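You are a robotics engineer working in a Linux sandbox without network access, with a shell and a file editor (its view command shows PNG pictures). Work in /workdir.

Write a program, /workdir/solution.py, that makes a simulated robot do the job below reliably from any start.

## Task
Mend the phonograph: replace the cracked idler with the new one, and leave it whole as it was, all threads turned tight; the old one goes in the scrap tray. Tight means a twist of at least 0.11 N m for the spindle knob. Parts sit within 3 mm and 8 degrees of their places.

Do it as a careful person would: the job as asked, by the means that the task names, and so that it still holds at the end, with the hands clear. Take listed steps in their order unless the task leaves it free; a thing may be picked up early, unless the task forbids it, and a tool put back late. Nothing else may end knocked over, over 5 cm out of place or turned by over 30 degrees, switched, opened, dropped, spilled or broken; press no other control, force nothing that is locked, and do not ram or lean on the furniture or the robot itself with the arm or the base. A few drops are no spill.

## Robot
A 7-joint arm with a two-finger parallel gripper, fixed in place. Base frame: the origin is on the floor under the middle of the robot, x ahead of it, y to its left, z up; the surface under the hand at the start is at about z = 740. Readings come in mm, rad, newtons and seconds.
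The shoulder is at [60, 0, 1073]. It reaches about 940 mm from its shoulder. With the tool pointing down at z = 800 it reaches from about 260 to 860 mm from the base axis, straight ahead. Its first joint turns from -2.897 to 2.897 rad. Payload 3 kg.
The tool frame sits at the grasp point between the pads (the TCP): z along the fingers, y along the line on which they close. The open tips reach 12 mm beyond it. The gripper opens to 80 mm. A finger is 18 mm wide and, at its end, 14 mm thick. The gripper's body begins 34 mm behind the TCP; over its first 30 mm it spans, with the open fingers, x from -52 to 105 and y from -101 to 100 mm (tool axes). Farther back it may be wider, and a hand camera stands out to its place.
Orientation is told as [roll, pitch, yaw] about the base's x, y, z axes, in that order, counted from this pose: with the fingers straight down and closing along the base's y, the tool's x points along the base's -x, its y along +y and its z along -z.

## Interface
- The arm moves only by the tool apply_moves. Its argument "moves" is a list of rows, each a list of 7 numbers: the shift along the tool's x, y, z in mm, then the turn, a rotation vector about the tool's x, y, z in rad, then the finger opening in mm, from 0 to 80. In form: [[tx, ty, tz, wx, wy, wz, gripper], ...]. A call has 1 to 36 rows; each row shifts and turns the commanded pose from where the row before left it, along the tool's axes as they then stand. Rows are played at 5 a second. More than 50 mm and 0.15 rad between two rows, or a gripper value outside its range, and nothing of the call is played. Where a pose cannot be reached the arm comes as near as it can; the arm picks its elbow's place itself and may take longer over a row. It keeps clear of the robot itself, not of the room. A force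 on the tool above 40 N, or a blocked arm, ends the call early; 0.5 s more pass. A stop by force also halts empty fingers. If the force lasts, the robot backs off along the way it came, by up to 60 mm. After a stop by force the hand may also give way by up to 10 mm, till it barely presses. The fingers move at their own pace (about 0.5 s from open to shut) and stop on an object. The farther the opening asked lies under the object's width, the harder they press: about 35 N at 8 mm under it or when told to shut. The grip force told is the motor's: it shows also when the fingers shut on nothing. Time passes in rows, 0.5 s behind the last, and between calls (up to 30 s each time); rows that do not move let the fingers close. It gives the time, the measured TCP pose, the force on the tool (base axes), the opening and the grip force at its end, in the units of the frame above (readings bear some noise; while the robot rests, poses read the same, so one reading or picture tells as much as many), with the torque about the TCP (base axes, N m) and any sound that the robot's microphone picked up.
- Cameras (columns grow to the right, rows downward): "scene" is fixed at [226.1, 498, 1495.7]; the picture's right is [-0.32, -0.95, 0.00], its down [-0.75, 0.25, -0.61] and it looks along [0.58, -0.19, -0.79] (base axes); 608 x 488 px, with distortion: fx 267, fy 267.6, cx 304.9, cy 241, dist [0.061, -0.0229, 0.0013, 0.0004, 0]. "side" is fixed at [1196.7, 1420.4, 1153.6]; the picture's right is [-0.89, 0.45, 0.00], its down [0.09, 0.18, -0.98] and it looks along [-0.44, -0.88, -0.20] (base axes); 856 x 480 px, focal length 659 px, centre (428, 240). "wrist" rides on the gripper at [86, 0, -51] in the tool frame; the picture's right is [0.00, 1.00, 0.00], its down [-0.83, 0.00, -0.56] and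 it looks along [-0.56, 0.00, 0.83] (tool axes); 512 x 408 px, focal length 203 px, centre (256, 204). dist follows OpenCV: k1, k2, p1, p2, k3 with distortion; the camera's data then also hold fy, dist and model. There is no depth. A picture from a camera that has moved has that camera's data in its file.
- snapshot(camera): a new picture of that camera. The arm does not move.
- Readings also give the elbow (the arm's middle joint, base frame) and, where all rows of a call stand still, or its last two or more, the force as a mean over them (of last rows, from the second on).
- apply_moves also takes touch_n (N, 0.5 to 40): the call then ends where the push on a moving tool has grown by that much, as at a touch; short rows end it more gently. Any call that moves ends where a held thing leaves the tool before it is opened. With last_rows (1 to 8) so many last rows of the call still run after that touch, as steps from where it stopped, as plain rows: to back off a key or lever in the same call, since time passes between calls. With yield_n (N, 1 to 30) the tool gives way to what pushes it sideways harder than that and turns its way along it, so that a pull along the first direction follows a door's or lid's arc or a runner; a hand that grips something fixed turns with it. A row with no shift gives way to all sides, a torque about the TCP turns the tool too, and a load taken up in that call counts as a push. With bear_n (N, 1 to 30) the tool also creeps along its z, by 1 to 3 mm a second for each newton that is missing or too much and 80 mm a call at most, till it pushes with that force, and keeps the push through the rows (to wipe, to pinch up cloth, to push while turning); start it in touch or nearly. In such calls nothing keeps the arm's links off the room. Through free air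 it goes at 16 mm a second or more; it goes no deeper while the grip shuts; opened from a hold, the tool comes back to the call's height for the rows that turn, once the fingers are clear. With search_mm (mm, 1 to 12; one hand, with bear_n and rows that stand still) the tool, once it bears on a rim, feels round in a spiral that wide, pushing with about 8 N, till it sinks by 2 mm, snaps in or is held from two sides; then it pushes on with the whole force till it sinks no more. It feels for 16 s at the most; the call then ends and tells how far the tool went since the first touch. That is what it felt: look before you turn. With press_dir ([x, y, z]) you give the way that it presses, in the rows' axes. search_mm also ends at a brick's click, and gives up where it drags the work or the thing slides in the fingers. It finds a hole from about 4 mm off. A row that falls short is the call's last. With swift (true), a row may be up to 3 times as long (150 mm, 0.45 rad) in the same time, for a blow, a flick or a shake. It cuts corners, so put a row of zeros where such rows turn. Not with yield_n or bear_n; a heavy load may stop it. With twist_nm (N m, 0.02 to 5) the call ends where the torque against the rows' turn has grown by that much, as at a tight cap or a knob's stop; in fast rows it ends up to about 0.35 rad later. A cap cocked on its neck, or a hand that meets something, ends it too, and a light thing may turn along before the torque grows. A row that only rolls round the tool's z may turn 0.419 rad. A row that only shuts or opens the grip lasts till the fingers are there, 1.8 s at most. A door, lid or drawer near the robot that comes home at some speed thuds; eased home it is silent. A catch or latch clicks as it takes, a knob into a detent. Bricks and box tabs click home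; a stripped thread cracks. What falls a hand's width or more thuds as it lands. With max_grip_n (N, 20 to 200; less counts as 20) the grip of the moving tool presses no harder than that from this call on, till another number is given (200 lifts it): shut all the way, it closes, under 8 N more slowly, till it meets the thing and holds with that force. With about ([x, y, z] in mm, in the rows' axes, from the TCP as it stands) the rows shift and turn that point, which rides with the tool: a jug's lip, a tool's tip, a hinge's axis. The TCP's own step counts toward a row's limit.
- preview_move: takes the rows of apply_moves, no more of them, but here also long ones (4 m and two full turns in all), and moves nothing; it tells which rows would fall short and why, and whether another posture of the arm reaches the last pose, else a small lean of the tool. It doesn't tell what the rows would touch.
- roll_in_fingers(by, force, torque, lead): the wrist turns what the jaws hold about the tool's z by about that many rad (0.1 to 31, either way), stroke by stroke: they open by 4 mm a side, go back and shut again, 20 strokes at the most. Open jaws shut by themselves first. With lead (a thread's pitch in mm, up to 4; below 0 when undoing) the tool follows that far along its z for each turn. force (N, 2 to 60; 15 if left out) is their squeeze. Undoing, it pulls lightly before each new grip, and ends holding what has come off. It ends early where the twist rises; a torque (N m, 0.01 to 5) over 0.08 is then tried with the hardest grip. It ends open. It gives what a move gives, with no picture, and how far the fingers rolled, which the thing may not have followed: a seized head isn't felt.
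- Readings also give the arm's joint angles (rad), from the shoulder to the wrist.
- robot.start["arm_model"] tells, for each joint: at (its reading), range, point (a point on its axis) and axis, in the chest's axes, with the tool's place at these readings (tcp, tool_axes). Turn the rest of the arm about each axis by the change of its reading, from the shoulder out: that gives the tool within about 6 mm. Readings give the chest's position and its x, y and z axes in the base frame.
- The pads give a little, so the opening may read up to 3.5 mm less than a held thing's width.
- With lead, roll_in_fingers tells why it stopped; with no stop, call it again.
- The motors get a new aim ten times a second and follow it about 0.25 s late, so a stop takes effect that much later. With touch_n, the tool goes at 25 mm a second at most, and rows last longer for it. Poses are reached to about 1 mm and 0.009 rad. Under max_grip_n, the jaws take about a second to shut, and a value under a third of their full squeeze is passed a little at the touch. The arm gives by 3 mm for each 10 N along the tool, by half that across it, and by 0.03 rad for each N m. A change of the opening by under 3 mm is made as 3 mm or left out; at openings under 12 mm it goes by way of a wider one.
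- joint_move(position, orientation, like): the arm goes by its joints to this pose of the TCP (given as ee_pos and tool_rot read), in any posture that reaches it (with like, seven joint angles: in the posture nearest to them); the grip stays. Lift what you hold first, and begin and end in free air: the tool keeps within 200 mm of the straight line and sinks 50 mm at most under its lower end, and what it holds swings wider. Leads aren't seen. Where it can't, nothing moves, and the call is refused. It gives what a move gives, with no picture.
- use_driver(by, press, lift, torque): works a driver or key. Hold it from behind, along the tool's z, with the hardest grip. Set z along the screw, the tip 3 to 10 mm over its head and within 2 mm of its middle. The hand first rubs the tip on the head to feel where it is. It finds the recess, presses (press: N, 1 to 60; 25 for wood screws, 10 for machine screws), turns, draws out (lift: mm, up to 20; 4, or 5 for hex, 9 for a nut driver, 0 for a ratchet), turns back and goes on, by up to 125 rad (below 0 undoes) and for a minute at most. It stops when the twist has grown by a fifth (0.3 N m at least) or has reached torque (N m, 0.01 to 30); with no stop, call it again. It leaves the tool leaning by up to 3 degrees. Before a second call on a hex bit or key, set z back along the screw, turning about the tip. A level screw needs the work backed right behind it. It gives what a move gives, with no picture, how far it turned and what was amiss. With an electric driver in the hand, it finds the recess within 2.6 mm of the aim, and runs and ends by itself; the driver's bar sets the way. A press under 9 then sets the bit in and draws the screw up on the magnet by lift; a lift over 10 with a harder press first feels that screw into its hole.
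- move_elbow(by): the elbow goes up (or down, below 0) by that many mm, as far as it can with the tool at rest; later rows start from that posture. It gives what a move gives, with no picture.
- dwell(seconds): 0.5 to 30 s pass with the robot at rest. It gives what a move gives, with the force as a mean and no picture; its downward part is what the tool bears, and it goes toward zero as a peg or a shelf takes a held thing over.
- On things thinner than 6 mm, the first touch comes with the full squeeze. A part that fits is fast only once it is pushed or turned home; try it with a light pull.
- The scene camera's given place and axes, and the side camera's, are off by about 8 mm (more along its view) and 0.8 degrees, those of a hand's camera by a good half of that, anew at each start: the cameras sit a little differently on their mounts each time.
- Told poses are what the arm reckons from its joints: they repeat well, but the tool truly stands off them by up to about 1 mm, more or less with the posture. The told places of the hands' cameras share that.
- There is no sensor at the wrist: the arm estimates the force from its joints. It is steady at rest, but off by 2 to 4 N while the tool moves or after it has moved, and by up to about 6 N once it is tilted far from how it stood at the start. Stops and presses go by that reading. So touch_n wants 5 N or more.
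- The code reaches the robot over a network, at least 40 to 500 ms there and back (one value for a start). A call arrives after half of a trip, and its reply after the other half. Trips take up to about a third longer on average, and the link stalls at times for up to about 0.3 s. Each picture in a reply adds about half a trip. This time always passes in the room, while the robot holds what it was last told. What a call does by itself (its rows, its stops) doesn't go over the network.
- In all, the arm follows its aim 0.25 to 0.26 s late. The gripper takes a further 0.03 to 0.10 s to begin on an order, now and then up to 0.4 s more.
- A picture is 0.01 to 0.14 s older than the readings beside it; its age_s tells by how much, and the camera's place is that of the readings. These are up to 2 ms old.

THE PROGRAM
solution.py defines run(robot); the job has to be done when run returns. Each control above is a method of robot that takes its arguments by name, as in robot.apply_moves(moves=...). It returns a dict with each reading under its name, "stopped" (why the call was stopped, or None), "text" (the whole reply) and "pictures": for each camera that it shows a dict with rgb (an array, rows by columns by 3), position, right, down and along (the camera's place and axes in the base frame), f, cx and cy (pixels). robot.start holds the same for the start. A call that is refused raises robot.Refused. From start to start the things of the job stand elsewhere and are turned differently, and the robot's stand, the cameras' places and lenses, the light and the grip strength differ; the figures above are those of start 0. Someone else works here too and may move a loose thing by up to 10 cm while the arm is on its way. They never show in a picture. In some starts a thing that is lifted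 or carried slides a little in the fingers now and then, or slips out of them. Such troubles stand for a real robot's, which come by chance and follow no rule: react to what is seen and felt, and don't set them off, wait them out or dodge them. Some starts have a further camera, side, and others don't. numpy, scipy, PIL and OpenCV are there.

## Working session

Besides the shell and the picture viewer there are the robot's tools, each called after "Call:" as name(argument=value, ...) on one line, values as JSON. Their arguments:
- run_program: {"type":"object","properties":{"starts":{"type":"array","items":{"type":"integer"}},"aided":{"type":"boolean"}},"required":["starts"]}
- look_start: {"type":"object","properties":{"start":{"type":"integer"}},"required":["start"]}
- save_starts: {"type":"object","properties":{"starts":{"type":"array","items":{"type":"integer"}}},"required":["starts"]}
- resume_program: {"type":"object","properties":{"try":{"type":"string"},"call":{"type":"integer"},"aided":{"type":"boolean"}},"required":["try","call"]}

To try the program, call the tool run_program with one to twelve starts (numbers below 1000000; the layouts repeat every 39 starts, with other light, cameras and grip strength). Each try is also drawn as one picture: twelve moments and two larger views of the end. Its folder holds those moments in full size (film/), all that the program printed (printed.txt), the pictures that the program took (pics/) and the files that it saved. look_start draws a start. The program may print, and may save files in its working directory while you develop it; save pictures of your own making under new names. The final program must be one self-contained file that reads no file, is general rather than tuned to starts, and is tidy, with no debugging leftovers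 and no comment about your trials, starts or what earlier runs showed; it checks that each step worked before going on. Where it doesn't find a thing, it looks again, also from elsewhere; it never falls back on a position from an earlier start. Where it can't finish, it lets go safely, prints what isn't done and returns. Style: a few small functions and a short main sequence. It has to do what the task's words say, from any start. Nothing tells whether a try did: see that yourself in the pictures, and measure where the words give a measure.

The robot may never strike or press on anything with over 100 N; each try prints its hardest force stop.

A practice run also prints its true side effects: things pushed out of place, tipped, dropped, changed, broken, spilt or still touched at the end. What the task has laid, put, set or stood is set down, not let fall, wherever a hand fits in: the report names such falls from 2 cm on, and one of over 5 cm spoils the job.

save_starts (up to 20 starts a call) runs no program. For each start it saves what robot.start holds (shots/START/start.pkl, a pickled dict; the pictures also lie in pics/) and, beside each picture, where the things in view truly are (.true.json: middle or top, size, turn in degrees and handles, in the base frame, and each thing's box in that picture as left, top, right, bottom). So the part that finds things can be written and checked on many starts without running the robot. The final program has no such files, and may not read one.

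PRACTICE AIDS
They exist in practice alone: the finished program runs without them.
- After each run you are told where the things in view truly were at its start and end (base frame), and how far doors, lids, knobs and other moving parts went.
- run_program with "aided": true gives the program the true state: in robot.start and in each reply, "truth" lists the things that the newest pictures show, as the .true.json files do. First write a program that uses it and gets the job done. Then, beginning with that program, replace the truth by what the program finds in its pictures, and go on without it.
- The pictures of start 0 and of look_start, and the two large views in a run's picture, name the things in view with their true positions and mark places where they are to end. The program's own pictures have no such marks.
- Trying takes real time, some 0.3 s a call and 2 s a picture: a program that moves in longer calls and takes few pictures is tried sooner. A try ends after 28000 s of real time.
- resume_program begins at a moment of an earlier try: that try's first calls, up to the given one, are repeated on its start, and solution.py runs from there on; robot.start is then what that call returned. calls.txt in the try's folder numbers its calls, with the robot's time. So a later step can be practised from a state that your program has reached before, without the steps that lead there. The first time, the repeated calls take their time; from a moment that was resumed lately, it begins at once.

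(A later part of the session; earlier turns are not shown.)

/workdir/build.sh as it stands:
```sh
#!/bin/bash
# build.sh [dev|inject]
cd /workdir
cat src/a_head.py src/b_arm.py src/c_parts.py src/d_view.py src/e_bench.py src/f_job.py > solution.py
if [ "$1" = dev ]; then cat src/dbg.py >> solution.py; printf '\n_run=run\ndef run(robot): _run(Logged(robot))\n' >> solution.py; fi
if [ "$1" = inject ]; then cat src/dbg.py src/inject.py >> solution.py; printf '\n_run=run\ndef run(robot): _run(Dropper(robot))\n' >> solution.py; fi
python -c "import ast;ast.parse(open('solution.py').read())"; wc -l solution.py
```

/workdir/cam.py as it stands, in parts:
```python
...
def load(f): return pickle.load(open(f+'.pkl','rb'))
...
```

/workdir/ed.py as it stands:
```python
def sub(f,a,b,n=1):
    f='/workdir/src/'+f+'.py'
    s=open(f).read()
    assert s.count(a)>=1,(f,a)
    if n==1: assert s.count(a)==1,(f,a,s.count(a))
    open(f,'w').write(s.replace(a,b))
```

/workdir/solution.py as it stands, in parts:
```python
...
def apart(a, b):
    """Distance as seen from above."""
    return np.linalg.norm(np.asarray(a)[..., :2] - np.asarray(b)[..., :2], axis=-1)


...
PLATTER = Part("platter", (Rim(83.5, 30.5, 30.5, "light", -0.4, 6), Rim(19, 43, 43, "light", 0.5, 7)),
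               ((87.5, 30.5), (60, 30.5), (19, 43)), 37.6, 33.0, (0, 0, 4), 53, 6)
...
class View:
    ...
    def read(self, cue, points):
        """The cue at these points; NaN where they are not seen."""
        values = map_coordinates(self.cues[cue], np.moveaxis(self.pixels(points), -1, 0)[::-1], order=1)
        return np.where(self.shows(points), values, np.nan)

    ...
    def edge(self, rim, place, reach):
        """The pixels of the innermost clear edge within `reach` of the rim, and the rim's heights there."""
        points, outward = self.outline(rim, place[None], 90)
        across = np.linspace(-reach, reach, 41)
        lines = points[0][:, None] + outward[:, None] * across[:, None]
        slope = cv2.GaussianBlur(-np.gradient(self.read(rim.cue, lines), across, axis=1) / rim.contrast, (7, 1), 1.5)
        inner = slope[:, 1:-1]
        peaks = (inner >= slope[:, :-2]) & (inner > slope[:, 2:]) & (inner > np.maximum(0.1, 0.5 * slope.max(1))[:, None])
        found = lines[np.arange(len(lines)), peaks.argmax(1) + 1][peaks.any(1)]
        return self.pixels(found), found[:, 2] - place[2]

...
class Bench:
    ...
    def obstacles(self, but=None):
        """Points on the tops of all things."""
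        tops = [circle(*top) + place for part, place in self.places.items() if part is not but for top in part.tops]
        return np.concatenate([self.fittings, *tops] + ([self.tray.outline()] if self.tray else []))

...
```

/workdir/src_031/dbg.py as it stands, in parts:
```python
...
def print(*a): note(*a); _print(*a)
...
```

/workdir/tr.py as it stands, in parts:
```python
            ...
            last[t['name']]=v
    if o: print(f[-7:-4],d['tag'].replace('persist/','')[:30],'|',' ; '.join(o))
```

Call:
run_program(starts=[100,101,102,103,104,105,106,107,108,109,110,111], aided=true)

```text
start 100: the program ran to its end; ended at 445 s after 239 calls; force stops 0; side effects: none; picture: runs/033_start100/film.png
truly, at the start (base frame, mm): phonograph case middle [713.0, 192.0, 797.0], turned 92.0 degrees; new idler middle [767.0, 385.0, 753.0], turned 90.0 degrees; phonograph platter middle [710.0, 151.0, 814.0], turned 92.0 degrees; spindle knob middle [710.0, 151.0, 844.0], turned 92.0 degrees; scrap tray top [697.0, 505.0, 753.0], turned 90.0 degrees; phonograph leaflet middle [472.0, 175.0, 873.0], turned 90.0 degrees
truly, at the end (base frame, mm): phonograph case middle [713.0, 191.0, 797.0], turned 92.0 degrees; new idler middle [749.0, 194.0, 797.0], turned 154.0 degrees; phonograph platter middle [709.0, 151.0, 814.0], turned 91.0 degrees; spindle knob middle [709.0, 151.0, 844.0], turned -31.0 degrees; cracked idler middle [696.0, 505.0, 757.0], turned -69.0 degrees; scrap tray top [697.0, 505.0, 753.0], turned 90.0 degrees; project board middle [737.0, 175.0, 744.0], turned 90.0 degrees; phonograph leaflet middle [472.0, 175.0, 873.0], turned 90.0 degrees; scrap tray middle [697.0, 505.0, 761.0], turned 90.0 degrees
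The phonograph is mended.

start 101: the program ran to its end; ended at 463 s after 228 calls; force stops 0; side effects: none; picture: runs/033_start101/film.png
truly, at the start (base frame, mm): phonograph case middle [642.0, 191.0, 797.0], turned 85.0 degrees; new idler middle [667.0, 385.0, 753.0], turned 90.0 degrees; phonograph platter middle [633.0, 152.0, 814.0], turned 85.0 degrees; spindle knob middle [633.0, 152.0, 844.0], turned 85.0 degrees; scrap tray top [597.0, 505.0, 753.0], turned 90.0 degrees; phonograph leaflet middle [372.0, 175.0, 873.0], turned 90.0 degrees; scrap tray middle [597.0, 505.0, 761.0], turned 90.0 degrees; project board middle [637.0, 175.0, 744.0], turned 90.0 degrees
truly, at the end (base frame, mm): phonograph case middle [641.0, 191.0, 797.0], turned 85.0 degrees; new idler middle [678.0, 190.0, 797.0], turned -179.0 degrees; phonograph platter middle [633.0, 152.0, 814.0], turned 86.0 degrees; spindle knob middle [633.0, 152.0, 845.0], turned -29.0 degrees; cracked idler middle [596.0, 506.0, 757.0], turned 39.0 degrees; scrap tray top [597.0, 505.0, 753.0], turned 90.0 degrees; project board middle [637.0, 175.0, 744.0], turned 90.0 degrees; phonograph leaflet middle [372.0, 175.0, 873.0], turned 90.0 degrees; scrap tray middle [597.0, 505.0, 761.0], turned 90.0 degrees
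The phonograph is mended.

start 102: the program ran to its end; ended at 399 s after 243 calls; force stops 0; side effects: none; picture: runs/033_start102/film.png
truly, at the start (base frame, mm): phonograph case middle [664.0, 236.0, 797.0], turned 93.0 degrees; new idler middle [667.0, 435.0, 753.0], turned 90.0 degrees; phonograph platter middle [660.0, 195.0, 814.0], turned 93.0 degrees; spindle knob middle [660.0, 195.0, 844.0], turned 93.0 degrees; scrap tray top [597.0, 555.0, 753.0], turned 90.0 degrees; phonograph leaflet middle [372.0, 225.0, 873.0], turned 90.0 degrees
truly, at the end (base frame, mm): phonograph case middle [663.0, 235.0, 797.0], turned 92.0 degrees; new idler middle [701.0, 238.0, 797.0], turned -178.0 degrees; phonograph platter middle [660.0, 194.0, 814.0], turned 75.0 degrees; spindle knob middle [660.0, 195.0, 844.0], turned -26.0 degrees; cracked idler middle [594.0, 556.0, 757.0], turned 110.0 degrees; scrap tray top [597.0, 555.0, 753.0], turned 90.0 degrees; project board middle [637.0, 225.0, 744.0], turned 90.0 degrees; phonograph leaflet middle [372.0, 225.0, 873.0], turned 90.0 degrees; scrap tray middle [597.0, 555.0, 761.0], turned 90.0 degrees
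The phonograph is mended.

start 103: the program ran to its end; ended at 448 s after 237 calls; force stops 0; side effects: none; picture: runs/033_start103/film.png
truly, at the start (base frame, mm): phonograph case middle [658.0, 182.0, 797.0], turned 89.0 degrees; new idler middle [667.0, 385.0, 753.0], turned 90.0 degrees; phonograph platter middle [652.0, 142.0, 814.0], turned 89.0 degrees; spindle knob middle [652.0, 142.0, 844.0], turned 89.0 degrees; scrap tray top [597.0, 505.0, 753.0], turned 90.0 degrees; phonograph leaflet middle [372.0, 175.0, 873.0], turned 90.0 degrees; scrap tray middle [597.0, 505.0, 761.0], turned 90.0 degrees
truly, at the end (base frame, mm): phonograph case middle [657.0, 182.0, 797.0], turned 89.0 degrees; new idler middle [693.0, 183.0, 797.0], turned 179.0 degrees; phonograph platter middle [651.0, 142.0, 814.0], turned 86.0 degrees; spindle knob middle [651.0, 142.0, 844.0], turned -29.0 degrees; cracked idler middle [596.0, 504.0, 757.0], turned -139.0 degrees; scrap tray top [597.0, 505.0, 753.0], turned 90.0 degrees; project board middle [637.0, 175.0, 744.0], turned 90.0 degrees; phonograph leaflet middle [372.0, 175.0, 873.0], turned 90.0 degrees; scrap tray middle [597.0, 505.0, 761.0], turned 90.0 degrees
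The phonograph is mended.

start 104: the program ran to its end; ended at 424 s after 229 calls; force stops 0; side effects: none; picture: runs/033_start104/film.png
truly, at the start (base frame, mm): phonograph case middle [662.0, 139.0, 797.0], turned 86.0 degrees; new idler middle [667.0, 335.0, 753.0], turned 90.0 degrees; phonograph platter middle [655.0, 99.0, 814.0], turned 86.0 degrees; spindle knob middle [655.0, 99.0, 844.0], turned 86.0 degrees; scrap tray top [597.0, 455.0, 753.0], turned 90.0 degrees
truly, at the end (base frame, mm): phonograph case middle [661.0, 139.0, 797.0], turned 86.0 degrees; new idler middle [698.0, 138.0, 797.0], turned -179.0 degrees; phonograph platter middle [653.0, 100.0, 814.0], turned 82.0 degrees; spindle knob middle [654.0, 99.0, 844.0], turned -34.0 degrees; cracked idler middle [596.0, 455.0, 757.0], turned 109.0 degrees; scrap tray top [597.0, 455.0, 753.0], turned 90.0 degrees; project board middle [637.0, 125.0, 744.0], turned 90.0 degrees; phonograph leaflet middle [372.0, 125.0, 873.0], turned 90.0 degrees; scrap tray middle [597.0, 455.0, 761.0], turned 90.0 degrees
The phonograph is mended.

start 105: the program ran to its end; ended at 478 s after 254 calls; force stops 0; side effects: none; picture: runs/033_start105/film.png
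truly, at the start (base frame, mm): phonograph case middle [737.0, 175.0, 797.0], turned 90.0 degrees; new idler middle [767.0, 385.0, 753.0], turned 90.0 degrees; phonograph platter middle [732.0, 135.0, 814.0], turned 90.0 degrees; spindle knob middle [732.0, 135.0, 844.0], turned 90.0 degrees; scrap tray top [697.0, 505.0, 753.0], turned 90.0 degrees; phonograph leaflet middle [472.0, 175.0, 873.0], turned 90.0 degrees
truly, at the end (base frame, mm): phonograph case middle [736.0, 174.0, 797.0], turned 89.0 degrees; new idler middle [773.0, 176.0, 797.0], turned 26.0 degrees; phonograph platter middle [731.0, 135.0, 814.0], turned 83.0 degrees; spindle knob middle [730.0, 134.0, 844.0], turned -70.0 degrees; cracked idler middle [696.0, 504.0, 757.0], turned -73.0 degrees; scrap tray top [697.0, 505.0, 753.0], turned 90.0 degrees; project board middle [737.0, 175.0, 744.0], turned 90.0 degrees; phonograph leaflet middle [472.0, 175.0, 873.0], turned 90.0 degrees; scrap tray middle [697.0, 505.0, 761.0], turned 90.0 degrees
the new idler slipped out of the fingers; trying again
The phonograph is mended.

start 106: the program ran to its end; ended at 487 s after 234 calls; force stops 0; side effects: none; picture: runs/033_start106/film.png
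truly, at the start (base frame, mm): phonograph case middle [679.0, 141.0, 797.0], turned 97.0 degrees; new idler middle [717.0, 335.0, 753.0], turned 90.0 degrees; phonograph platter middle [679.0, 101.0, 814.0], turned 97.0 degrees; spindle knob middle [679.0, 101.0, 844.0], turned 97.0 degrees; scrap tray top [647.0, 455.0, 753.0], turned 90.0 degrees; phonograph leaflet middle [422.0, 125.0, 873.0], turned 90.0 degrees
truly, at the end (base frame, mm): phonograph case middle [679.0, 141.0, 797.0], turned 97.0 degrees; new idler middle [715.0, 147.0, 797.0], turned 175.0 degrees; phonograph platter middle [679.0, 101.0, 814.0], turned 94.0 degrees; spindle knob middle [679.0, 101.0, 844.0], turned -28.0 degrees; cracked idler middle [646.0, 455.0, 757.0], turned -126.0 degrees; scrap tray top [647.0, 455.0, 753.0], turned 90.0 degrees; project board middle [687.0, 125.0, 744.0], turned 90.0 degrees; phonograph leaflet middle [422.0, 125.0, 873.0], turned 90.0 degrees; scrap tray middle [647.0, 455.0, 761.0], turned 90.0 degrees
The phonograph is mended.

start 107: the program ran to its end; ended at 482 s after 243 calls; force stops 0; side effects: none; picture: runs/033_start107/film.png
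truly, at the start (base frame, mm): phonograph case middle [683.0, 182.0, 797.0], turned 92.0 degrees; new idler middle [717.0, 385.0, 753.0], turned 90.0 degrees; phonograph platter middle [679.0, 142.0, 814.0], turned 92.0 degrees; spindle knob middle [679.0, 142.0, 844.0], turned 92.0 degrees; scrap tray top [647.0, 505.0, 753.0], turned 90.0 degrees; phonograph leaflet middle [422.0, 175.0, 873.0], turned 90.0 degrees
truly, at the end (base frame, mm): phonograph case middle [682.0, 182.0, 797.0], turned 92.0 degrees; new idler middle [719.0, 186.0, 797.0], turned 176.0 degrees; phonograph platter middle [679.0, 143.0, 814.0], turned 85.0 degrees; spindle knob middle [679.0, 142.0, 844.0], turned -29.0 degrees; cracked idler middle [647.0, 506.0, 757.0], turned -137.0 degrees; scrap tray top [647.0, 506.0, 753.0], turned 90.0 degrees; project board middle [687.0, 175.0, 744.0], turned 90.0 degrees; phonograph leaflet middle [422.0, 175.0, 873.0], turned 90.0 degrees; scrap tray middle [647.0, 506.0, 761.0], turned 90.0 degrees
The phonograph is mended.

start 108: the program ran to its end; ended at 477 s after 235 calls; force stops 0; side effects: none; picture: runs/033_start108/film.png
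truly, at the start (base frame, mm): phonograph case middle [687.0, 125.0, 797.0], turned 90.0 degrees; new idler middle [717.0, 335.0, 753.0], turned 90.0 degrees; phonograph platter middle [682.0, 85.0, 814.0], turned 90.0 degrees; spindle knob middle [682.0, 85.0, 844.0], turned 90.0 degrees; scrap tray top [647.0, 455.0, 753.0], turned 90.0 degrees; phonograph leaflet middle [422.0, 125.0, 873.0], turned 90.0 degrees; project board middle [687.0, 125.0, 744.0], turned 90.0 degrees
truly, at the end (base frame, mm): phonograph case middle [686.0, 124.0, 797.0], turned 90.0 degrees; new idler middle [723.0, 126.0, 797.0], turned 171.0 degrees; phonograph platter middle [681.0, 84.0, 814.0], turned 89.0 degrees; spindle knob middle [681.0, 84.0, 844.0], turned -31.0 degrees; cracked idler middle [647.0, 455.0, 757.0], turned -132.0 degrees; scrap tray top [647.0, 455.0, 753.0], turned 90.0 degrees; project board middle [687.0, 125.0, 744.0], turned 90.0 degrees; phonograph leaflet middle [422.0, 125.0, 873.0], turned 90.0 degrees; scrap tray middle [647.0, 455.0, 761.0], turned 90.0 degrees
The phonograph is mended.

start 109: the program ran to its end; ended at 444 s after 229 calls; force stops 0; side effects: none; picture: runs/033_start109/film.png
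truly, at the start (base frame, mm): phonograph case middle [683.0, 136.0, 797.0], turned 82.0 degrees; new idler middle [717.0, 335.0, 753.0], turned 90.0 degrees; phonograph platter middle [673.0, 97.0, 814.0], turned 82.0 degrees; spindle knob middle [673.0, 97.0, 844.0], turned 82.0 degrees; scrap tray top [647.0, 455.0, 753.0], turned 90.0 degrees
truly, at the end (base frame, mm): phonograph case middle [683.0, 136.0, 797.0], turned 82.0 degrees; new idler middle [720.0, 133.0, 797.0], turned 176.0 degrees; phonograph platter middle [673.0, 98.0, 814.0], turned 81.0 degrees; spindle knob middle [672.0, 97.0, 844.0], turned -36.0 degrees; cracked idler middle [647.0, 455.0, 757.0], turned 110.0 degrees; scrap tray top [647.0, 455.0, 753.0], turned 90.0 degrees; project board middle [687.0, 125.0, 744.0], turned 90.0 degrees; phonograph leaflet middle [422.0, 125.0, 873.0], turned 90.0 degrees; scrap tray middle [647.0, 455.0, 761.0], turned 90.0 degrees
The phonograph is mended.

start 110: the program ran to its end; ended at 403 s after 231 calls; force stops 0; side effects: none; picture: runs/033_start110/film.png
truly, at the start (base frame, mm): phonograph case middle [604.0, 128.0, 797.0], turned 92.0 degrees; new idler middle [667.0, 335.0, 753.0], turned 90.0 degrees; phonograph platter middle [600.0, 87.0, 814.0], turned 92.0 degrees; spindle knob middle [600.0, 87.0, 844.0], turned 92.0 degrees; scrap tray top [597.0, 455.0, 753.0], turned 90.0 degrees; phonograph leaflet middle [372.0, 125.0, 873.0], turned 90.0 degrees; blue shorts middle [424.0, 421.0, 627.0], its own corners (two of the hem, then the upper outer ends) [[467.0, 410.0, 596.0], [449.0, 539.0, 597.0], [342.0, 533.0, 602.0], [326.0, 401.0, 597.0]], the middle of its top edge [396.0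, 494.0, 596.0], 19% lying open
truly, at the end (base frame, mm): phonograph case middle [603.0, 128.0, 797.0], turned 92.0 degrees; new idler middle [641.0, 130.0, 797.0], turned 171.0 degrees; phonograph platter middle [599.0, 87.0, 814.0], turned 91.0 degrees; spindle knob middle [599.0, 88.0, 844.0], turned -31.0 degrees; cracked idler middle [596.0, 455.0, 757.0], turned -131.0 degrees; scrap tray top [597.0, 455.0, 753.0], turned 90.0 degrees; project board middle [637.0, 125.0, 744.0], turned 90.0 degrees; phonograph leaflet middle [372.0, 125.0, 873.0], turned 90.0 degrees; scrap tray middle [597.0, 455.0, 761.0], turned 90.0 degrees
The phonograph is mended.

start 111: the program ran to its end; ended at 425 s after 234 calls; force stops 0; side effects: none; picture: runs/033_start111/film.png
truly, at the start (base frame, mm): phonograph case middle [665.0, 296.0, 797.0], turned 88.0 degrees; new idler middle [667.0, 485.0, 753.0], turned 90.0 degrees; phonograph platter middle [658.0, 256.0, 814.0], turned 88.0 degrees; spindle knob middle [658.0, 256.0, 844.0], turned 88.0 degrees; scrap tray top [597.0, 605.0, 753.0], turned 90.0 degrees; phonograph leaflet middle [372.0, 275.0, 873.0], turned 90.0 degrees; project board middle [637.0, 275.0, 744.0], turned 90.0 degrees
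truly, at the end (base frame, mm): phonograph case middle [664.0, 295.0, 797.0], turned 88.0 degrees; new idler middle [701.0, 296.0, 797.0], turned 164.0 degrees; phonograph platter middle [658.0, 255.0, 814.0], turned 95.0 degrees; spindle knob middle [658.0, 255.0, 844.0], turned -29.0 degrees; cracked idler middle [597.0, 606.0, 757.0], turned -72.0 degrees; scrap tray top [597.0, 605.0, 753.0], turned 90.0 degrees; project board middle [637.0, 275.0, 744.0], turned 90.0 degrees; phonograph leaflet middle [372.0, 275.0, 873.0], turned 90.0 degrees; scrap tray middle [597.0, 605.0, 761.0], turned 90.0 degrees
The phonograph is mended.
```

```bash
cd /workdir && for s in 101 105 100; do echo == $s; grep -h "touch_top/feel\|tighten" runs/033_start$s/log.txt | sed -E 's/persist\///; s/ q \[[^]]*\]//; s/ el [0-9]+//; s/ e \[[^]]*\]//; s/ r \[[^]]*\]//' | cut -c1-420; done; python - <<'E'
import pickle,glob
for s in (101,105,100):
    fs=sorted(glob.glob(f'/workdir/runs/033_start{s}/v*.pkl'))
    for f in fs[:2]+fs[-2:]:
        d=pickle.load(open(f,'rb'))
        print(s,f[-8:],[(t['name'],t.get('centre'),t.get('foot_top_z'),t.get('yaw')) for t in d['truth'] if 'knob' in t['name'] or 'platter' in t['name']])
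E
ls runs/033_start101 | grep -v pkl
```

```text
== 101
17 survey/touch_top/feel {'touch_n': 6.0} t 36.6 p [632.7, 151.5, 864.8] F [-0.9, 1.5, 0.8] Mz 0.15 w 0.0 24.0 ['stopped in row 5: TOUCH']
27 put_aside/take/unscrew/touch_top/feel {'touch_n': 6.0} t 59.9 p [633.3, 152.0, 864.7] F [-1.5, -0.4, 1.1] Mz 0.11 w 0.0 24.1 ['stopped in row 8: TOUCH']
222 screw_on/<genexpr>/tighten {'by': 6.0, 'torque': 0.2, 'lead': 1.0, 'force': 30} t 454.5 p [633.6, 152.9, 852.9] F [-0.75, -0.58, 0.29] Mz -0.01 w 42.3 0.1 ['fingers rolled: 0.035', 'strokes: 2', 'stopped: the twist at the wrist rose to the torque asked for']
225 screw_on/touch_top/feel {'touch_n': 6.0} t 459.5 p [633.6, 152.8, 864.7] F [0.4, -1.7, 1.5] Mz 0.07 w 0.0 24.5 ['stopped in row 7: TOUCH']
== 105
17 survey/touch_top/feel {'touch_n': 6.0} t 34.4 p [732.1, 134.8, 864.9] F [-1.0, -0.1, 2.3] Mz -0.03 w 0.0 20.8 ['stopped in row 6: TOUCH']
27 put_aside/take/unscrew/touch_top/feel {'touch_n': 6.0} t 56.3 p [731.8, 134.8, 864.6] F [0.9, -0.9, 1.2] Mz 0.15 w 0.0 21.0 ['stopped in row 8: TOUCH']
169 press_on/touch_top/feel {'touch_n': 6.0} t 309.1 p [772.8, 176.2, 826.5] F [0.2, -0.2, 1.5] Mz 0.11 w 0.0 21.2 ['stopped in row 6: TOUCH']
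248 screw_on/<genexpr>/tighten {'by': 6.0, 'torque': 0.2, 'lead': 1.0, 'force': 30} t 470.4 p [730.9, 135.2, 852.9] F [0.46, 0.46, -1.46] Mz 0.01 w 42.9 0.1 ['fingers rolled: 0.035', 'strokes: 2', 'stopped: the twist at the wrist rose to the torque asked for']
251 screw_on/touch_top/feel {'touch_n': 6.0} t 474.5 p [730.4, 135.2, 865.0] F [1.0, 0.7, 2.1] Mz 0.03 w 0.0 21.3 ['stopped in row 7: TOUCH']
== 100
17 survey/touch_top/feel {'touch_n': 6.0} t 31.8 p [709.1, 151.9, 864.5] F [0.5, 0.0, 0.6] Mz 0.09 w 0.0 24.8 ['stopped in row 6: TOUCH']
27 put_aside/take/unscrew/touch_top/feel {'touch_n': 6.0} t 52.9 p [709.0, 151.6, 864.6] F [0.8, -0.1, 1.5] Mz 0.0 w 0.0 25.9 ['stopped in row 8: TOUCH']
154 press_on/touch_top/feel {'touch_n': 6.0} t 283.9 p [750.0, 194.4, 825.8] F [0.8, 1.1, 1.7] Mz 0.11 w 0.0 25.9 ['stopped in row 6: TOUCH']
233 screw_on/<genexpr>/tighten {'by': 6.0, 'torque': 0.2, 'lead': 1.0, 'force': 30} t 438.5 p [709.7, 151.1, 852.0] F [2.17, 0.66, 0.37] Mz 0.19 w 42.4 0.0 ['fingers rolled: 0.035', 'strokes: 2', 'stopped: the twist at the wrist rose to the torque asked for']
236 screw_on/touch_top/feel {'touch_n': 6.0} t 442.3 p [709.3, 151.3, 864.4] F [3.0, -0.3, 0.8] Mz 0.1 w 0.0 25.7 ['stopped in row 7: TOUCH']
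101 v004.pkl [('phonograph platter', [633.0, 152.0, 814.0], [793.0, 836.0], 85.0), ('spindle knob', [633.0, 152.0, 844.0], [836.0, 852.0], 85.0)]
101 v006.pkl [('phonograph platter', [633.0, 152.0, 814.0], [793.0, 836.0], 85.0), ('spindle knob', [633.0, 152.0, 844.0], [836.0, 852.0], 85.0)]
101 v167.pkl [('phonograph platter', [633.0, 152.0, 814.0], [793.0, 836.0], 87.0), ('spindle knob', [621.0, -14.0, 757.0], [749.0, 765.0], -5.0)]
101 v181.pkl [('phonograph platter', [633.0, 152.0, 814.0], [793.0, 836.0], 87.0), ('spindle knob', [633.0, 152.0, 850.0], [842.0, 858.0], -146.0)]
105 v004.pkl [('phonograph platter', [732.0, 135.0, 814.0], [793.0, 836.0], 90.0), ('spindle knob', [732.0, 135.0, 844.0], [836.0, 852.0], 90.0)]
105 v006.pkl [('phonograph platter', [732.0, 135.0, 814.0], [793.0, 836.0], 90.0), ('spindle knob', [732.0, 135.0, 844.0], [836.0, 852.0], 90.0)]
105 v194.pkl [('phonograph platter', [731.0, 135.0, 814.0], [793.0, 836.0], 83.0), ('spindle knob', [730.0, -35.0, 757.0], [749.0, 765.0], 5.0)]
105 v207.pkl [('phonograph platter', [731.0, 135.0, 814.0], [793.0, 836.0], 83.0), ('spindle knob', [730.0, 134.0, 850.0], [842.0, 858.0], -143.0)]
100 v004.pkl [('phonograph platter', [710.0, 151.0, 814.0], [793.0, 836.0], 92.0), ('spindle knob', [710.0, 151.0, 844.0], [836.0, 852.0], 92.0)]
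100 v006.pkl [('phonograph platter', [710.0, 151.0, 814.0], [793.0, 836.0], 92.0), ('spindle knob', [710.0, 151.0, 844.0], [836.0, 852.0], 92.0)]
100 v178.pkl [('phonograph platter', [710.0, 152.0, 814.0], [793.0, 836.0], 91.0), ('spindle knob', [741.0, -14.0, 757.0], [749.0, 765.0], 16.0)]
100 v192.pkl [('phonograph platter', [709.0, 152.0, 814.0], [793.0, 836.0], 91.0), ('spindle knob', [709.0, 152.0, 850.0], [842.0, 858.0], -144.0)]
calls.txt
film
film.png
log.txt
pics
printed.txt
solution.py
```

```bash
cd /workdir && grep -oh "heard: [a-z ,]*" runs/0{27,31,33}_*/log.txt | sort | uniq -c; grep -h "screw_on" runs/033_start105/log.txt | tail -32 | sed -E 's/persist\///; s/ q \[[^]]*\]//; s/ el [0-9]+//; s/ e \[[^]]*\]//' | cut -c1-200
```

```text
     34 heard: pop
     34 heard: snap
221 screw_on/turn_knob/roll  t 402.5 p [731.2, 134.1, 857.8] r [0.004, 0.002, -2.472] F [-0.8, -0.5, -0.7] Mz -0.17 w 36.6 0.0 
222 screw_on/turn_knob/move  t 403.4 p [731.3, 134.7, 857.2] r [0.002, 0.0, -2.489] F [0.0, 0.4, 0.4] Mz -0.07 w 36.6 0.0 
223 screw_on/turn_knob/grip/stay  t 405.0 p [731.2, 134.9, 857.3] r [0.004, 0.0, -2.487] F [-0.4, 0.14, 0.18] Mz -0.01 w 26.7 15.7 
224 screw_on/turn_knob/roll  t 408.6 p [730.8, 135.4, 856.5] r [0.0, 0.004, -1.803] F [-0.5, 1.0, 0.6] Mz 0.04 w 26.7 15.9 
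225 screw_on/turn_knob/grip/stay  t 409.7 p [730.8, 135.3, 856.6] r [0.0, 0.004, -1.805] F [0.08, -0.4, 0.3] Mz 0.06 w 36.6 0.0 
226 screw_on/turn_knob/roll  t 413.3 p [731.2, 135.3, 856.4] r [-0.002, 0.003, -2.475] F [0.5, -0.2, -0.7] Mz 0.02 w 36.6 0.0 
227 screw_on/turn_knob/move  t 414.4 p [731.1, 135.1, 856.2] r [-0.004, 0.004, -2.486] F [-0.4, 0.6, 0.2] Mz -0.03 w 36.6 0.1 
228 screw_on/turn_knob/grip/stay  t 415.7 p [731.1, 134.9, 856.4] r [0.002, -0.007, -2.485] F [0.38, -0.45, -0.44] Mz 0.1 w 27.0 18.0 
229 screw_on/turn_knob/roll  t 419.3 p [730.6, 134.9, 855.4] r [-0.002, -0.002, -1.805] F [0.5, -1.6, -0.2] Mz 0.01 w 27.0 18.4 
230 screw_on/turn_knob/grip/stay  t 420.5 p [730.6, 134.9, 855.3] r [-0.003, -0.002, -1.803] F [0.39, -0.13, -0.39] Mz 0.01 w 36.9 0.1 
231 screw_on/turn_knob/roll  t 424.1 p [730.8, 134.6, 855.1] r [0.003, -0.002, -2.478] F [0.7, 0.2, -0.9] Mz 0.0 w 36.9 0.1 
232 screw_on/turn_knob/move  t 425.0 p [730.8, 134.5, 855.9] r [0.002, -0.003, -2.489] F [0.0, 1.0, -0.8] Mz -0.08 w 36.9 0.1 
233 screw_on/turn_knob/grip/stay  t 426.6 p [730.7, 134.5, 855.9] r [0.002, -0.003, -2.489] F [-0.03, 1.0, -0.68] Mz -0.06 w 27.3 16.6 
234 screw_on/turn_knob/roll  t 430.2 p [730.5, 134.6, 854.9] r [0.0, 0.0, -1.812] F [0.7, -0.3, 2.7] Mz 0.1 w 27.3 16.1 
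235 screw_on/turn_knob/grip/stay  t 431.3 p [730.5, 134.9, 854.6] r [-0.002, -0.002, -1.805] F [0.85, -0.62, 0.86] Mz 0.03 w 37.2 0.1 
236 screw_on/turn_knob/roll  t 434.9 p [731.1, 134.7, 854.3] r [0.003, 0.0, -2.48] F [2.1, 0.6, 0.3] Mz -0.14 w 37.2 0.1 
237 screw_on/turn_knob/move  t 435.9 p [731.2, 134.8, 855.1] r [0.002, -0.002, -2.485] F [0.6, 0.1, -1.9] Mz 0.0 w 37.2 0.1 
238 screw_on/turn_knob/grip/stay  t 437.7 p [731.2, 134.8, 855.0] r [0.002, -0.002, -2.485] F [0.66, 0.07, -1.9] Mz 0.0 w 27.3 16.4 
239 screw_on/turn_knob/roll  t 441.4 p [730.7, 135.1, 853.9] r [0.0, 0.001, -1.808] F [0.5, -2.1, 1.9] Mz -0.11 w 27.3 16.2 
240 screw_on/turn_knob/grip/stay  t 442.6 p [730.5, 135.1, 852.9] r [0.0, 0.001, -1.806] F [1.63, -0.08, 1.27] Mz -0.03 w 37.2 0.0 
241 screw_on/turn_knob/roll  t 446.3 p [731.0, 135.1, 853.6] r [0.002, 0.0, -2.485] F [0.9, 0.6, -0.5] Mz 0.03 w 37.2 0.0 
242 screw_on/turn_knob/move  t 447.2 p [730.9, 135.3, 853.6] r [0.002, -0.002, -2.489] F [0.9, 0.8, -0.9] Mz 0.01 w 37.2 0.0 
243 screw_on/turn_knob/grip/stay  t 449.1 p [731.1, 135.0, 853.6] r [0.002, 0.0, -2.489] F [1.29, 0.73, -0.86] Mz 0.03 w 27.3 16.6 
244 screw_on/turn_knob/roll  t 453.9 p [730.4, 135.5, 853.1] r [0.002, 0.002, -1.803] F [-1.4, 2.1, 1.6] Mz -0.03 w 27.0 16.1 
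245 screw_on/grip/stay  t 455.8 p [730.7, 135.3, 852.3] r [-0.002, -0.002, -1.803] F [0.16, 0.56, 0.4] Mz 0.02 w 37.2 0.1 
246 screw_on/roll  t 458.0 p [731.0, 135.9, 852.1] r [0.0, 0.007, 0.902] F [1.2, 0.4, -0.8] Mz 0.04 w 37.2 0.1 
247 screw_on/move  t 459.0 p [731.2, 135.4, 852.3] r [0.0, 0.005, 0.892] F [0.2, -0.9, -0.9] Mz 0.09 w 37.2 0.0 
248 screw_on/<genexpr>/tighten {'by': 6.0, 'torque': 0.2, 'lead': 1.0, 'force': 30} t 470.4 p [730.9, 135.2, 852.9] r [0.005, 0.0, 0.801] F [0.46, 0.46, -1.46] Mz 0.01 w 42.9 0.1 ['fingers rolled: 0.0
249 screw_on/rise/move  t 471.4 p [730.6, 135.2, 878.1] r [0.005, 0.0, 0.801] F [2.6, 0.4, -1.4] Mz -0.1 w 42.9 0.1 
250 screw_on/touch_top/move  t 472.4 p [731.0, 135.4, 875.3] r [0.005, 0.0, 0.801] F [1.0, 0.1, 0.2] Mz 0.03 w 0.0 20.8 
251 screw_on/touch_top/feel {'touch_n': 6.0} t 474.5 p [730.4, 135.2, 865.0] r [0.005, 0.002, 0.801] F [1.0, 0.7, 2.1] Mz 0.03 w 0.0 21.3 ['stopped in row 7: TOUCH']
252 screw_on/touch_top/rise/move  t 475.5 p [730.9, 135.3, 874.6] r [0.005, 0.0, 0.801] F [1.1, 0.2, -1.4] Mz -0.06 w 0.0 20.3 
```

```bash
cd /workdir && ./build.sh && (python -m pyflakes solution.py 2>&1 | head) ; awk 'length>120{print FILENAME": "FNR": "length": "$0}' solution.py; grep -n -i "truth\|open(\|pickle\|start [0-9]\|debug\|trial\|todo" solution.py; python - <<'E'
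import ast,re
s=open('/workdir/solution.py').read(); t=ast.parse(s)
names=[n.name for n in ast.walk(t) if isinstance(n,(ast.FunctionDef,ast.ClassDef))]
names+=[x.id for n in t.body if isinstance(n,ast.Assign) for tt in n.targets for x in ast.walk(tt) if isinstance(x,ast.Name)]
print('unused:',[n for n in names if len(re.findall(r'\b'+n+r'\b',s))<2])
print(sorted([(n.end_lineno-n.lineno+1,n.name) for n in ast.walk(t) if isinstance(n,ast.FunctionDef)])[-8:])
E
```

```text
943 solution.py
python3.13: No module named pyflakes
solution.py: 359: 124:                 step = self.read(rim.cue, points - rim.margin * outward) - self.read(rim.cue, points + rim.margin * outward)
solution.py: 372: 122:         peaks = (inner >= slope[:, :-2]) & (inner > slope[:, 2:]) & (inner > np.maximum(0.1, 0.5 * slope.max(1))[:, None])
solution.py: 442: 122:     mask = cv2.morphologyEx((bare | (outside < 30)).reshape(side, side).astype(np.uint8), cv2.MORPH_OPEN, np.ones((5, 5)))
solution.py: 532: 122:             points[apart(points, self.places[PLATTER]) < PLATTER.radius, 2] = self.places[PLATTER][2] + PLATTER.tops[0][1]
solution.py: 553: 123:         under_fingers, under_body = (obstacles[gaps < reach, 2].max(initial=self.board.middle[2]) for reach in (wide, 125))
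solution.py: 610: 122:         places = [first] + sorted((bench.board.middle + [0, y, 0] for y in (-260, 0, 260)), key=lambda p: apart(p, first))
solution.py: 865: 124:     """Put the cap on its post and press it home. A hard press is made with the shut fingers, which cannot slide down it."""
unused: []
[(14, 'let_go'), (15, 'approach'), (18, 'best_yaw'), (19, 'run'), (20, 'press_on'), (20, 'survey'), (21, 'calibrate'), (22, 'screw_on')]
```

```bash
cd /workdir && python - <<'E'
from ed import sub
sub('d_view','''                step = self.read(rim.cue, points - rim.margin * outward) - self.read(rim.cue, points + rim.margin * outward)
''','''                across = rim.margin * outward
                step = self.read(rim.cue, points - across) - self.read(rim.cue, points + across)
''')
sub('d_view','''        inner = slope[:, 1:-1]
        peaks = (inner >= slope[:, :-2]) & (inner > slope[:, 2:]) & (inner > np.maximum(0.1, 0.5 * slope.max(1))[:, None])
''','''        inner, least = slope[:, 1:-1], np.maximum(0.1, 0.5 * slope.max(1))[:, None]
        peaks = (inner >= slope[:, :-2]) & (inner > slope[:, 2:]) & (inner > least)
''')
import re
for f in ('d_view','e_bench'):
    s=open(f'src/{f}.py').read()
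    if 'MORPH_OPEN' in s:
        sub(f,'''    mask = cv2.morphologyEx((bare | (outside < 30)).reshape(side, side).astype(np.uint8), cv2.MORPH_OPEN, np.ones((5, 5)))
    labels = cv2.connectedComponents(mask)[1].ravel()
''','''    mask = (bare | (outside < 30)).reshape(side, side).astype(np.uint8)
    labels = cv2.connectedComponents(cv2.morphologyEx(mask, cv2.MORPH_OPEN, np.ones((5, 5))))[1].ravel()
''')
sub('e_bench','''            points[apart(points, self.places[PLATTER]) < PLATTER.radius, 2] = self.places[PLATTER][2] + PLATTER.tops[0][1]
''','''            platter = self.places[PLATTER]
            points[apart(points, platter) < PLATTER.radius, 2] = platter[2] + PLATTER.tops[0][1]
''')
sub('e_bench','''        under_fingers, under_body = (obstacles[gaps < reach, 2].max(initial=self.board.middle[2]) for reach in (wide, 125))
''','''        floor = self.board.middle[2]
        under_fingers, under_body = (obstacles[gaps < reach, 2].max(initial=floor) for reach in (wide, 125))
''')
sub('f_job','''        places = [first] + sorted((bench.board.middle + [0, y, 0] for y in (-260, 0, 260)), key=lambda p: apart(p, first))
        for place in map(bench.perch, places):
''','''        others = sorted((bench.board.middle + [0, y, 0] for y in (-260, 0, 260)), key=lambda p: apart(p, first))
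        for place in map(bench.perch, [first, *others]):
''')
sub('f_job','''"""Put the cap on its post and press it home. A hard press is made with the shut fingers, which cannot slide down it."""''','''"""Put the cap on its post and press it home: lightly while it is held, harder with the shut fingers on top."""''')
E
./build.sh && awk 'length>120{print FNR}' solution.py; md5sum solution.py; rm -rf src_034; cp -r src src_034; cp solution.py solution_034.bak
```

```text
946 solution.py
5e4ab12c4ae2173a54c26a91aca58a56  solution.py
```

Call:
run_program(starts=[1001,1002,1003,1004,1005,1006,1007,1008,1009,1010,1011,1012])

```text
start 1001: the program ran to its end; ended at 407 s after 240 calls; force stops 1, the hardest at 83 N; side effects: none; picture: runs/034_start1001/film.png
truly, at the start (base frame, mm): phonograph case middle [662.0, 139.0, 797.0], turned 86.0 degrees; new idler middle [667.0, 335.0, 753.0], turned 90.0 degrees; phonograph platter middle [655.0, 99.0, 814.0], turned 86.0 degrees; spindle knob middle [655.0, 99.0, 844.0], turned 86.0 degrees; scrap tray top [597.0, 455.0, 753.0], turned 90.0 degrees; phonograph leaflet middle [372.0, 125.0, 873.0], turned 90.0 degrees
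truly, at the end (base frame, mm): phonograph case middle [661.0, 139.0, 797.0], turned 86.0 degrees; new idler middle [697.0, 138.0, 797.0], turned 176.0 degrees; phonograph platter middle [653.0, 99.0, 814.0], turned 81.0 degrees; spindle knob middle [653.0, 99.0, 844.0], turned -36.0 degrees; cracked idler middle [598.0, 455.0, 757.0], turned 107.0 degrees; scrap tray top [597.0, 455.0, 753.0], turned 90.0 degrees; project board middle [637.0, 125.0, 744.0], turned 90.0 degrees; phonograph leaflet middle [372.0, 125.0, 873.0], turned 90.0 degrees; scrap tray middle [597.0, 455.0, 761.0], turned 90.0 degrees
the arm was stopped (stopped in row 2: the force on the tool passed its limit at 83 N (the readings are from after the stop); the commanded pose is now the measured one); trying again
The phonograph is mended.

start 1002: the program ran to its end; ended at 440 s after 237 calls; force stops 0; side effects: none; picture: runs/034_start1002/film.png
truly, at the start (base frame, mm): phonograph case middle [737.0, 175.0, 797.0], turned 90.0 degrees; new idler middle [767.0, 385.0, 753.0], turned 90.0 degrees; phonograph platter middle [732.0, 135.0, 814.0], turned 90.0 degrees; spindle knob middle [732.0, 135.0, 844.0], turned 90.0 degrees; scrap tray top [697.0, 505.0, 753.0], turned 90.0 degrees; phonograph leaflet middle [472.0, 175.0, 873.0], turned 90.0 degrees
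truly, at the end (base frame, mm): phonograph case middle [737.0, 175.0, 797.0], turned 90.0 degrees; new idler middle [774.0, 177.0, 797.0], turned -99.0 degrees; phonograph platter middle [733.0, 135.0, 814.0], turned 90.0 degrees; spindle knob middle [732.0, 135.0, 844.0], turned -31.0 degrees; cracked idler middle [697.0, 506.0, 757.0], turned -71.0 degrees; scrap tray top [697.0, 505.0, 753.0], turned 90.0 degrees; project board middle [737.0, 175.0, 744.0], turned 90.0 degrees; phonograph leaflet middle [472.0, 175.0, 873.0], turned 90.0 degrees; scrap tray middle [697.0, 505.0, 761.0], turned 90.0 degrees; red t-shirt middle [514.0, -86.0, 626.0], its own corners (two of the hem, then the upper outer ends) [[582.0, -84.0, 597.0], [523.0, -88.0, 596.0], [481.0, 12.0, 596.0], [568.0, -161.0, 596.0]], the middle of its top edge [413.0, -76.0, 597.0], 20% lying open
The phonograph is mended.

start 1003: the program ran to its end; ended at 418 s after 232 calls; force stops 0; side effects: none; picture: runs/034_start1003/film.png
truly, at the start (base frame, mm): phonograph case middle [679.0, 141.0, 797.0], turned 97.0 degrees; new idler middle [717.0, 335.0, 753.0], turned 90.0 degrees; phonograph platter middle [679.0, 100.0, 814.0], turned 97.0 degrees; spindle knob middle [679.0, 100.0, 844.0], turned 97.0 degrees; scrap tray top [647.0, 455.0, 753.0], turned 90.0 degrees; phonograph leaflet middle [422.0, 125.0, 873.0], turned 90.0 degrees; project board middle [687.0, 125.0, 744.0], turned 90.0 degrees
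truly, at the end (base frame, mm): phonograph case middle [679.0, 141.0, 797.0], turned 97.0 degrees; new idler middle [716.0, 148.0, 797.0], turned 174.0 degrees; phonograph platter middle [679.0, 101.0, 814.0], turned 97.0 degrees; spindle knob middle [679.0, 101.0, 844.0], turned -27.0 degrees; cracked idler middle [648.0, 455.0, 757.0], turned 120.0 degrees; scrap tray top [647.0, 455.0, 753.0], turned 90.0 degrees; project board middle [687.0, 125.0, 744.0], turned 90.0 degrees; phonograph leaflet middle [422.0, 125.0, 873.0], turned 90.0 degrees; scrap tray middle [647.0, 455.0, 761.0], turned 90.0 degrees
The phonograph is mended.

start 1004: the program ran to its end; ended at 398 s after 239 calls; force stops 0; side effects: none; picture: runs/034_start1004/film.png
truly, at the start (base frame, mm): phonograph case middle [683.0, 182.0, 797.0], turned 92.0 degrees; new idler middle [717.0, 385.0, 753.0], turned 90.0 degrees; phonograph platter middle [679.0, 142.0, 814.0], turned 92.0 degrees; spindle knob middle [679.0, 142.0, 844.0], turned 92.0 degrees; scrap tray top [647.0, 505.0, 753.0], turned 90.0 degrees; phonograph leaflet middle [422.0, 175.0, 873.0], turned 90.0 degrees; project board middle [687.0, 175.0, 744.0], turned 90.0 degrees
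truly, at the end (base frame, mm): phonograph case middle [682.0, 182.0, 797.0], turned 92.0 degrees; new idler middle [719.0, 186.0, 797.0], turned 176.0 degrees; phonograph platter middle [679.0, 142.0, 814.0], turned 92.0 degrees; spindle knob middle [678.0, 142.0, 844.0], turned -29.0 degrees; cracked idler middle [647.0, 504.0, 757.0], turned -136.0 degrees; scrap tray top [647.0, 505.0, 753.0], turned 90.0 degrees; project board middle [687.0, 175.0, 744.0], turned 90.0 degrees; phonograph leaflet middle [422.0, 175.0, 873.0], turned 90.0 degrees; scrap tray middle [647.0, 505.0, 761.0], turned 90.0 degrees
The phonograph is mended.

start 1005: the program ran to its end; ended at 408 s after 239 calls; force stops 0; side effects: none; picture: runs/034_start1005/film.png
truly, at the start (base frame, mm): phonograph case middle [687.0, 125.0, 797.0], turned 90.0 degrees; new idler middle [717.0, 335.0, 753.0], turned 90.0 degrees; phonograph platter middle [682.0, 85.0, 814.0], turned 90.0 degrees; spindle knob middle [682.0, 85.0, 844.0], turned 90.0 degrees; scrap tray top [647.0, 455.0, 753.0], turned 90.0 degrees; phonograph leaflet middle [422.0, 125.0, 873.0], turned 90.0 degrees
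truly, at the end (base frame, mm): phonograph case middle [686.0, 125.0, 797.0], turned 90.0 degrees; new idler middle [723.0, 127.0, 797.0], turned 176.0 degrees; phonograph platter middle [682.0, 85.0, 814.0], turned 89.0 degrees; spindle knob middle [681.0, 85.0, 844.0], turned -33.0 degrees; cracked idler middle [646.0, 455.0, 757.0], turned -137.0 degrees; scrap tray top [647.0, 455.0, 753.0], turned 90.0 degrees; project board middle [687.0, 125.0, 744.0], turned 90.0 degrees; phonograph leaflet middle [422.0, 125.0, 873.0], turned 90.0 degrees; scrap tray middle [647.0, 455.0, 761.0], turned 90.0 degrees
The phonograph is mended.

start 1006: the program ran to its end; ended at 463 s after 232 calls; force stops 0; side effects: none; picture: runs/034_start1006/film.png
truly, at the start (base frame, mm): phonograph case middle [683.0, 136.0, 797.0], turned 82.0 degrees; new idler middle [717.0, 335.0, 753.0], turned 90.0 degrees; phonograph platter middle [673.0, 97.0, 814.0], turned 82.0 degrees; spindle knob middle [673.0, 97.0, 844.0], turned 82.0 degrees; scrap tray top [647.0, 455.0, 753.0], turned 90.0 degrees; phonograph leaflet middle [422.0, 125.0, 873.0], turned 90.0 degrees
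truly, at the end (base frame, mm): phonograph case middle [683.0, 136.0, 797.0], turned 82.0 degrees; new idler middle [720.0, 133.0, 797.0], turned 176.0 degrees; phonograph platter middle [673.0, 97.0, 814.0], turned 81.0 degrees; spindle knob middle [673.0, 97.0, 844.0], turned -36.0 degrees; cracked idler middle [647.0, 453.0, 757.0], turned 110.0 degrees; scrap tray top [647.0, 455.0, 753.0], turned 90.0 degrees; project board middle [687.0, 125.0, 744.0], turned 90.0 degrees; phonograph leaflet middle [422.0, 125.0, 873.0], turned 90.0 degrees; scrap tray middle [647.0, 455.0, 761.0], turned 90.0 degrees
The phonograph is mended.

start 1007: the program ran to its end; ended at 431 s after 227 calls; force stops 0; side effects: none; picture: runs/034_start1007/film.png
truly, at the start (base frame, mm): phonograph case middle [604.0, 127.0, 797.0], turned 92.0 degrees; new idler middle [667.0, 335.0, 753.0], turned 90.0 degrees; phonograph platter middle [600.0, 87.0, 814.0], turned 92.0 degrees; spindle knob middle [600.0, 87.0, 844.0], turned 92.0 degrees; scrap tray top [597.0, 455.0, 753.0], turned 90.0 degrees; phonograph leaflet middle [372.0, 125.0, 873.0], turned 90.0 degrees; project board middle [637.0, 125.0, 744.0], turned 90.0 degrees
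truly, at the end (base frame, mm): phonograph case middle [603.0, 127.0, 797.0], turned 91.0 degrees; new idler middle [640.0, 129.0, 797.0], turned 171.0 degrees; phonograph platter middle [599.0, 87.0, 814.0], turned 91.0 degrees; spindle knob middle [599.0, 86.0, 844.0], turned -33.0 degrees; cracked idler middle [597.0, 455.0, 757.0], turned 46.0 degrees; scrap tray top [597.0, 455.0, 753.0], turned 90.0 degrees; project board middle [637.0, 125.0, 744.0], turned 90.0 degrees; phonograph leaflet middle [372.0, 125.0, 873.0], turned 90.0 degrees; scrap tray middle [597.0, 455.0, 761.0], turned 90.0 degrees
The phonograph is mended.

start 1008: the program ran to its end; ended at 446 s after 242 calls; force stops 0; side effects: none; picture: runs/034_start1008/film.png
truly, at the start (base frame, mm): phonograph case middle [664.0, 296.0, 797.0], turned 88.0 degrees; new idler middle [667.0, 485.0, 753.0], turned 90.0 degrees; phonograph platter middle [658.0, 256.0, 814.0], turned 88.0 degrees; spindle knob middle [658.0, 256.0, 844.0], turned 88.0 degrees; scrap tray top [597.0, 605.0, 753.0], turned 90.0 degrees; phonograph leaflet middle [372.0, 275.0, 873.0], turned 90.0 degrees
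truly, at the end (base frame, mm): phonograph case middle [664.0, 295.0, 797.0], turned 88.0 degrees; new idler middle [700.0, 296.0, 797.0], turned 165.0 degrees; phonograph platter middle [657.0, 256.0, 814.0], turned 88.0 degrees; spindle knob middle [657.0, 256.0, 844.0], turned -28.0 degrees; cracked idler middle [594.0, 605.0, 757.0], turned -72.0 degrees; scrap tray top [597.0, 605.0, 753.0], turned 90.0 degrees; project board middle [637.0, 275.0, 744.0], turned 90.0 degrees; phonograph leaflet middle [372.0, 275.0, 873.0], turned 90.0 degrees; scrap tray middle [597.0, 605.0, 761.0], turned 90.0 degrees
The phonograph is mended.

start 1009: the program ran to its end; ended at 457 s after 274 calls; force stops 0; side effects: none; picture: runs/034_start1009/film.png
truly, at the start (base frame, mm): phonograph case middle [667.0, 190.0, 797.0], turned 97.0 degrees; new idler middle [717.0, 385.0, 753.0], turned 90.0 degrees; phonograph platter middle [667.0, 150.0, 814.0], turned 97.0 degrees; spindle knob middle [667.0, 150.0, 844.0], turned 97.0 degrees; scrap tray top [647.0, 505.0, 753.0], turned 90.0 degrees; phonograph leaflet middle [422.0, 175.0, 873.0], turned 90.0 degrees
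truly, at the end (base frame, mm): phonograph case middle [666.0, 190.0, 797.0], turned 96.0 degrees; new idler middle [703.0, 196.0, 797.0], turned -179.0 degrees; phonograph platter middle [665.0, 151.0, 814.0], turned 96.0 degrees; spindle knob middle [665.0, 150.0, 844.0], turned -27.0 degrees; cracked idler middle [646.0, 507.0, 757.0], turned -142.0 degrees; scrap tray top [647.0, 506.0, 753.0], turned 90.0 degrees; project board middle [687.0, 176.0, 744.0], turned 90.0 degrees; phonograph leaflet middle [422.0, 175.0, 873.0], turned 90.0 degrees; scrap tray middle [647.0, 506.0, 761.0], turned 90.0 degrees
the cracked idler slipped out of the fingers; trying again
the fingers did not get round the cracked idler; trying again
the fingers did not get round the cracked idler; trying again
The phonograph is mended.

start 1010: the program ran to its end; ended at 409 s after 231 calls; force stops 0; side effects: none; picture: runs/034_start1010/film.png
truly, at the start (base frame, mm): phonograph case middle [718.0, 185.0, 797.0], turned 89.0 degrees; new idler middle [717.0, 385.0, 753.0], turned 90.0 degrees; phonograph platter middle [712.0, 145.0, 814.0], turned 89.0 degrees; spindle knob middle [712.0, 145.0, 844.0], turned 89.0 degrees; scrap tray top [647.0, 505.0, 753.0], turned 90.0 degrees; phonograph leaflet middle [422.0, 175.0, 873.0], turned 90.0 degrees; scrap tray middle [647.0, 505.0, 761.0], turned 90.0 degrees
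truly, at the end (base frame, mm): phonograph case middle [718.0, 185.0, 797.0], turned 89.0 degrees; new idler middle [755.0, 186.0, 797.0], turned -179.0 degrees; phonograph platter middle [712.0, 145.0, 814.0], turned 85.0 degrees; spindle knob middle [712.0, 145.0, 844.0], turned -31.0 degrees; cracked idler middle [647.0, 504.0, 757.0], turned 111.0 degrees; scrap tray top [647.0, 505.0, 753.0], turned 90.0 degrees; project board middle [687.0, 175.0, 744.0], turned 90.0 degrees; phonograph leaflet middle [422.0, 175.0, 873.0], turned 90.0 degrees; scrap tray middle [647.0, 505.0, 761.0], turned 90.0 degrees
The phonograph is mended.

start 1011: the program ran to its end; ended at 410 s after 235 calls; force stops 0; side effects: none; picture: runs/034_start1011/film.png
truly, at the start (base frame, mm): phonograph case middle [714.0, 89.0, 797.0], turned 90.0 degrees; new idler middle [717.0, 285.0, 753.0], turned 90.0 degrees; phonograph platter middle [710.0, 49.0, 814.0], turned 90.0 degrees; spindle knob middle [709.0, 49.0, 844.0], turned 90.0 degrees; scrap tray top [647.0, 405.0, 753.0], turned 90.0 degrees; phonograph leaflet middle [422.0, 75.0, 873.0], turned 90.0 degrees
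truly, at the end (base frame, mm): phonograph case middle [714.0, 89.0, 797.0], turned 90.0 degrees; new idler middle [751.0, 91.0, 797.0], turned 176.0 degrees; phonograph platter middle [709.0, 49.0, 814.0], turned 85.0 degrees; spindle knob middle [709.0, 49.0, 844.0], turned -31.0 degrees; cracked idler middle [646.0, 405.0, 757.0], turned 50.0 degrees; scrap tray top [647.0, 405.0, 753.0], turned 90.0 degrees; project board middle [687.0, 75.0, 744.0], turned 90.0 degrees; phonograph leaflet middle [422.0, 75.0, 873.0], turned 90.0 degrees; scrap tray middle [647.0, 405.0, 761.0], turned 90.0 degrees
The phonograph is mended.

start 1012: the program ran to its end; ended at 413 s after 235 calls; force stops 0; side effects: none; picture: runs/034_start1012/film.png
truly, at the start (base frame, mm): phonograph case middle [637.0, 125.0, 797.0], turned 90.0 degrees; new idler middle [667.0, 335.0, 753.0], turned 90.0 degrees; phonograph platter middle [632.0, 85.0, 814.0], turned 90.0 degrees; spindle knob middle [632.0, 85.0, 844.0], turned 90.0 degrees; scrap tray top [597.0, 455.0, 753.0], turned 90.0 degrees; phonograph leaflet middle [372.0, 125.0, 873.0], turned 90.0 degrees
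truly, at the end (base frame, mm): phonograph case middle [636.0, 125.0, 797.0], turned 90.0 degrees; new idler middle [673.0, 126.0, 797.0], turned 170.0 degrees; phonograph platter middle [631.0, 84.0, 814.0], turned 89.0 degrees; spindle knob middle [631.0, 85.0, 844.0], turned -33.0 degrees; cracked idler middle [595.0, 455.0, 757.0], turned 119.0 degrees; scrap tray top [597.0, 455.0, 753.0], turned 90.0 degrees; project board middle [637.0, 125.0, 744.0], turned 90.0 degrees; phonograph leaflet middle [372.0, 125.0, 873.0], turned 90.0 degrees; scrap tray middle [597.0, 455.0, 761.0], turned 90.0 degrees
The phonograph is mended.
```

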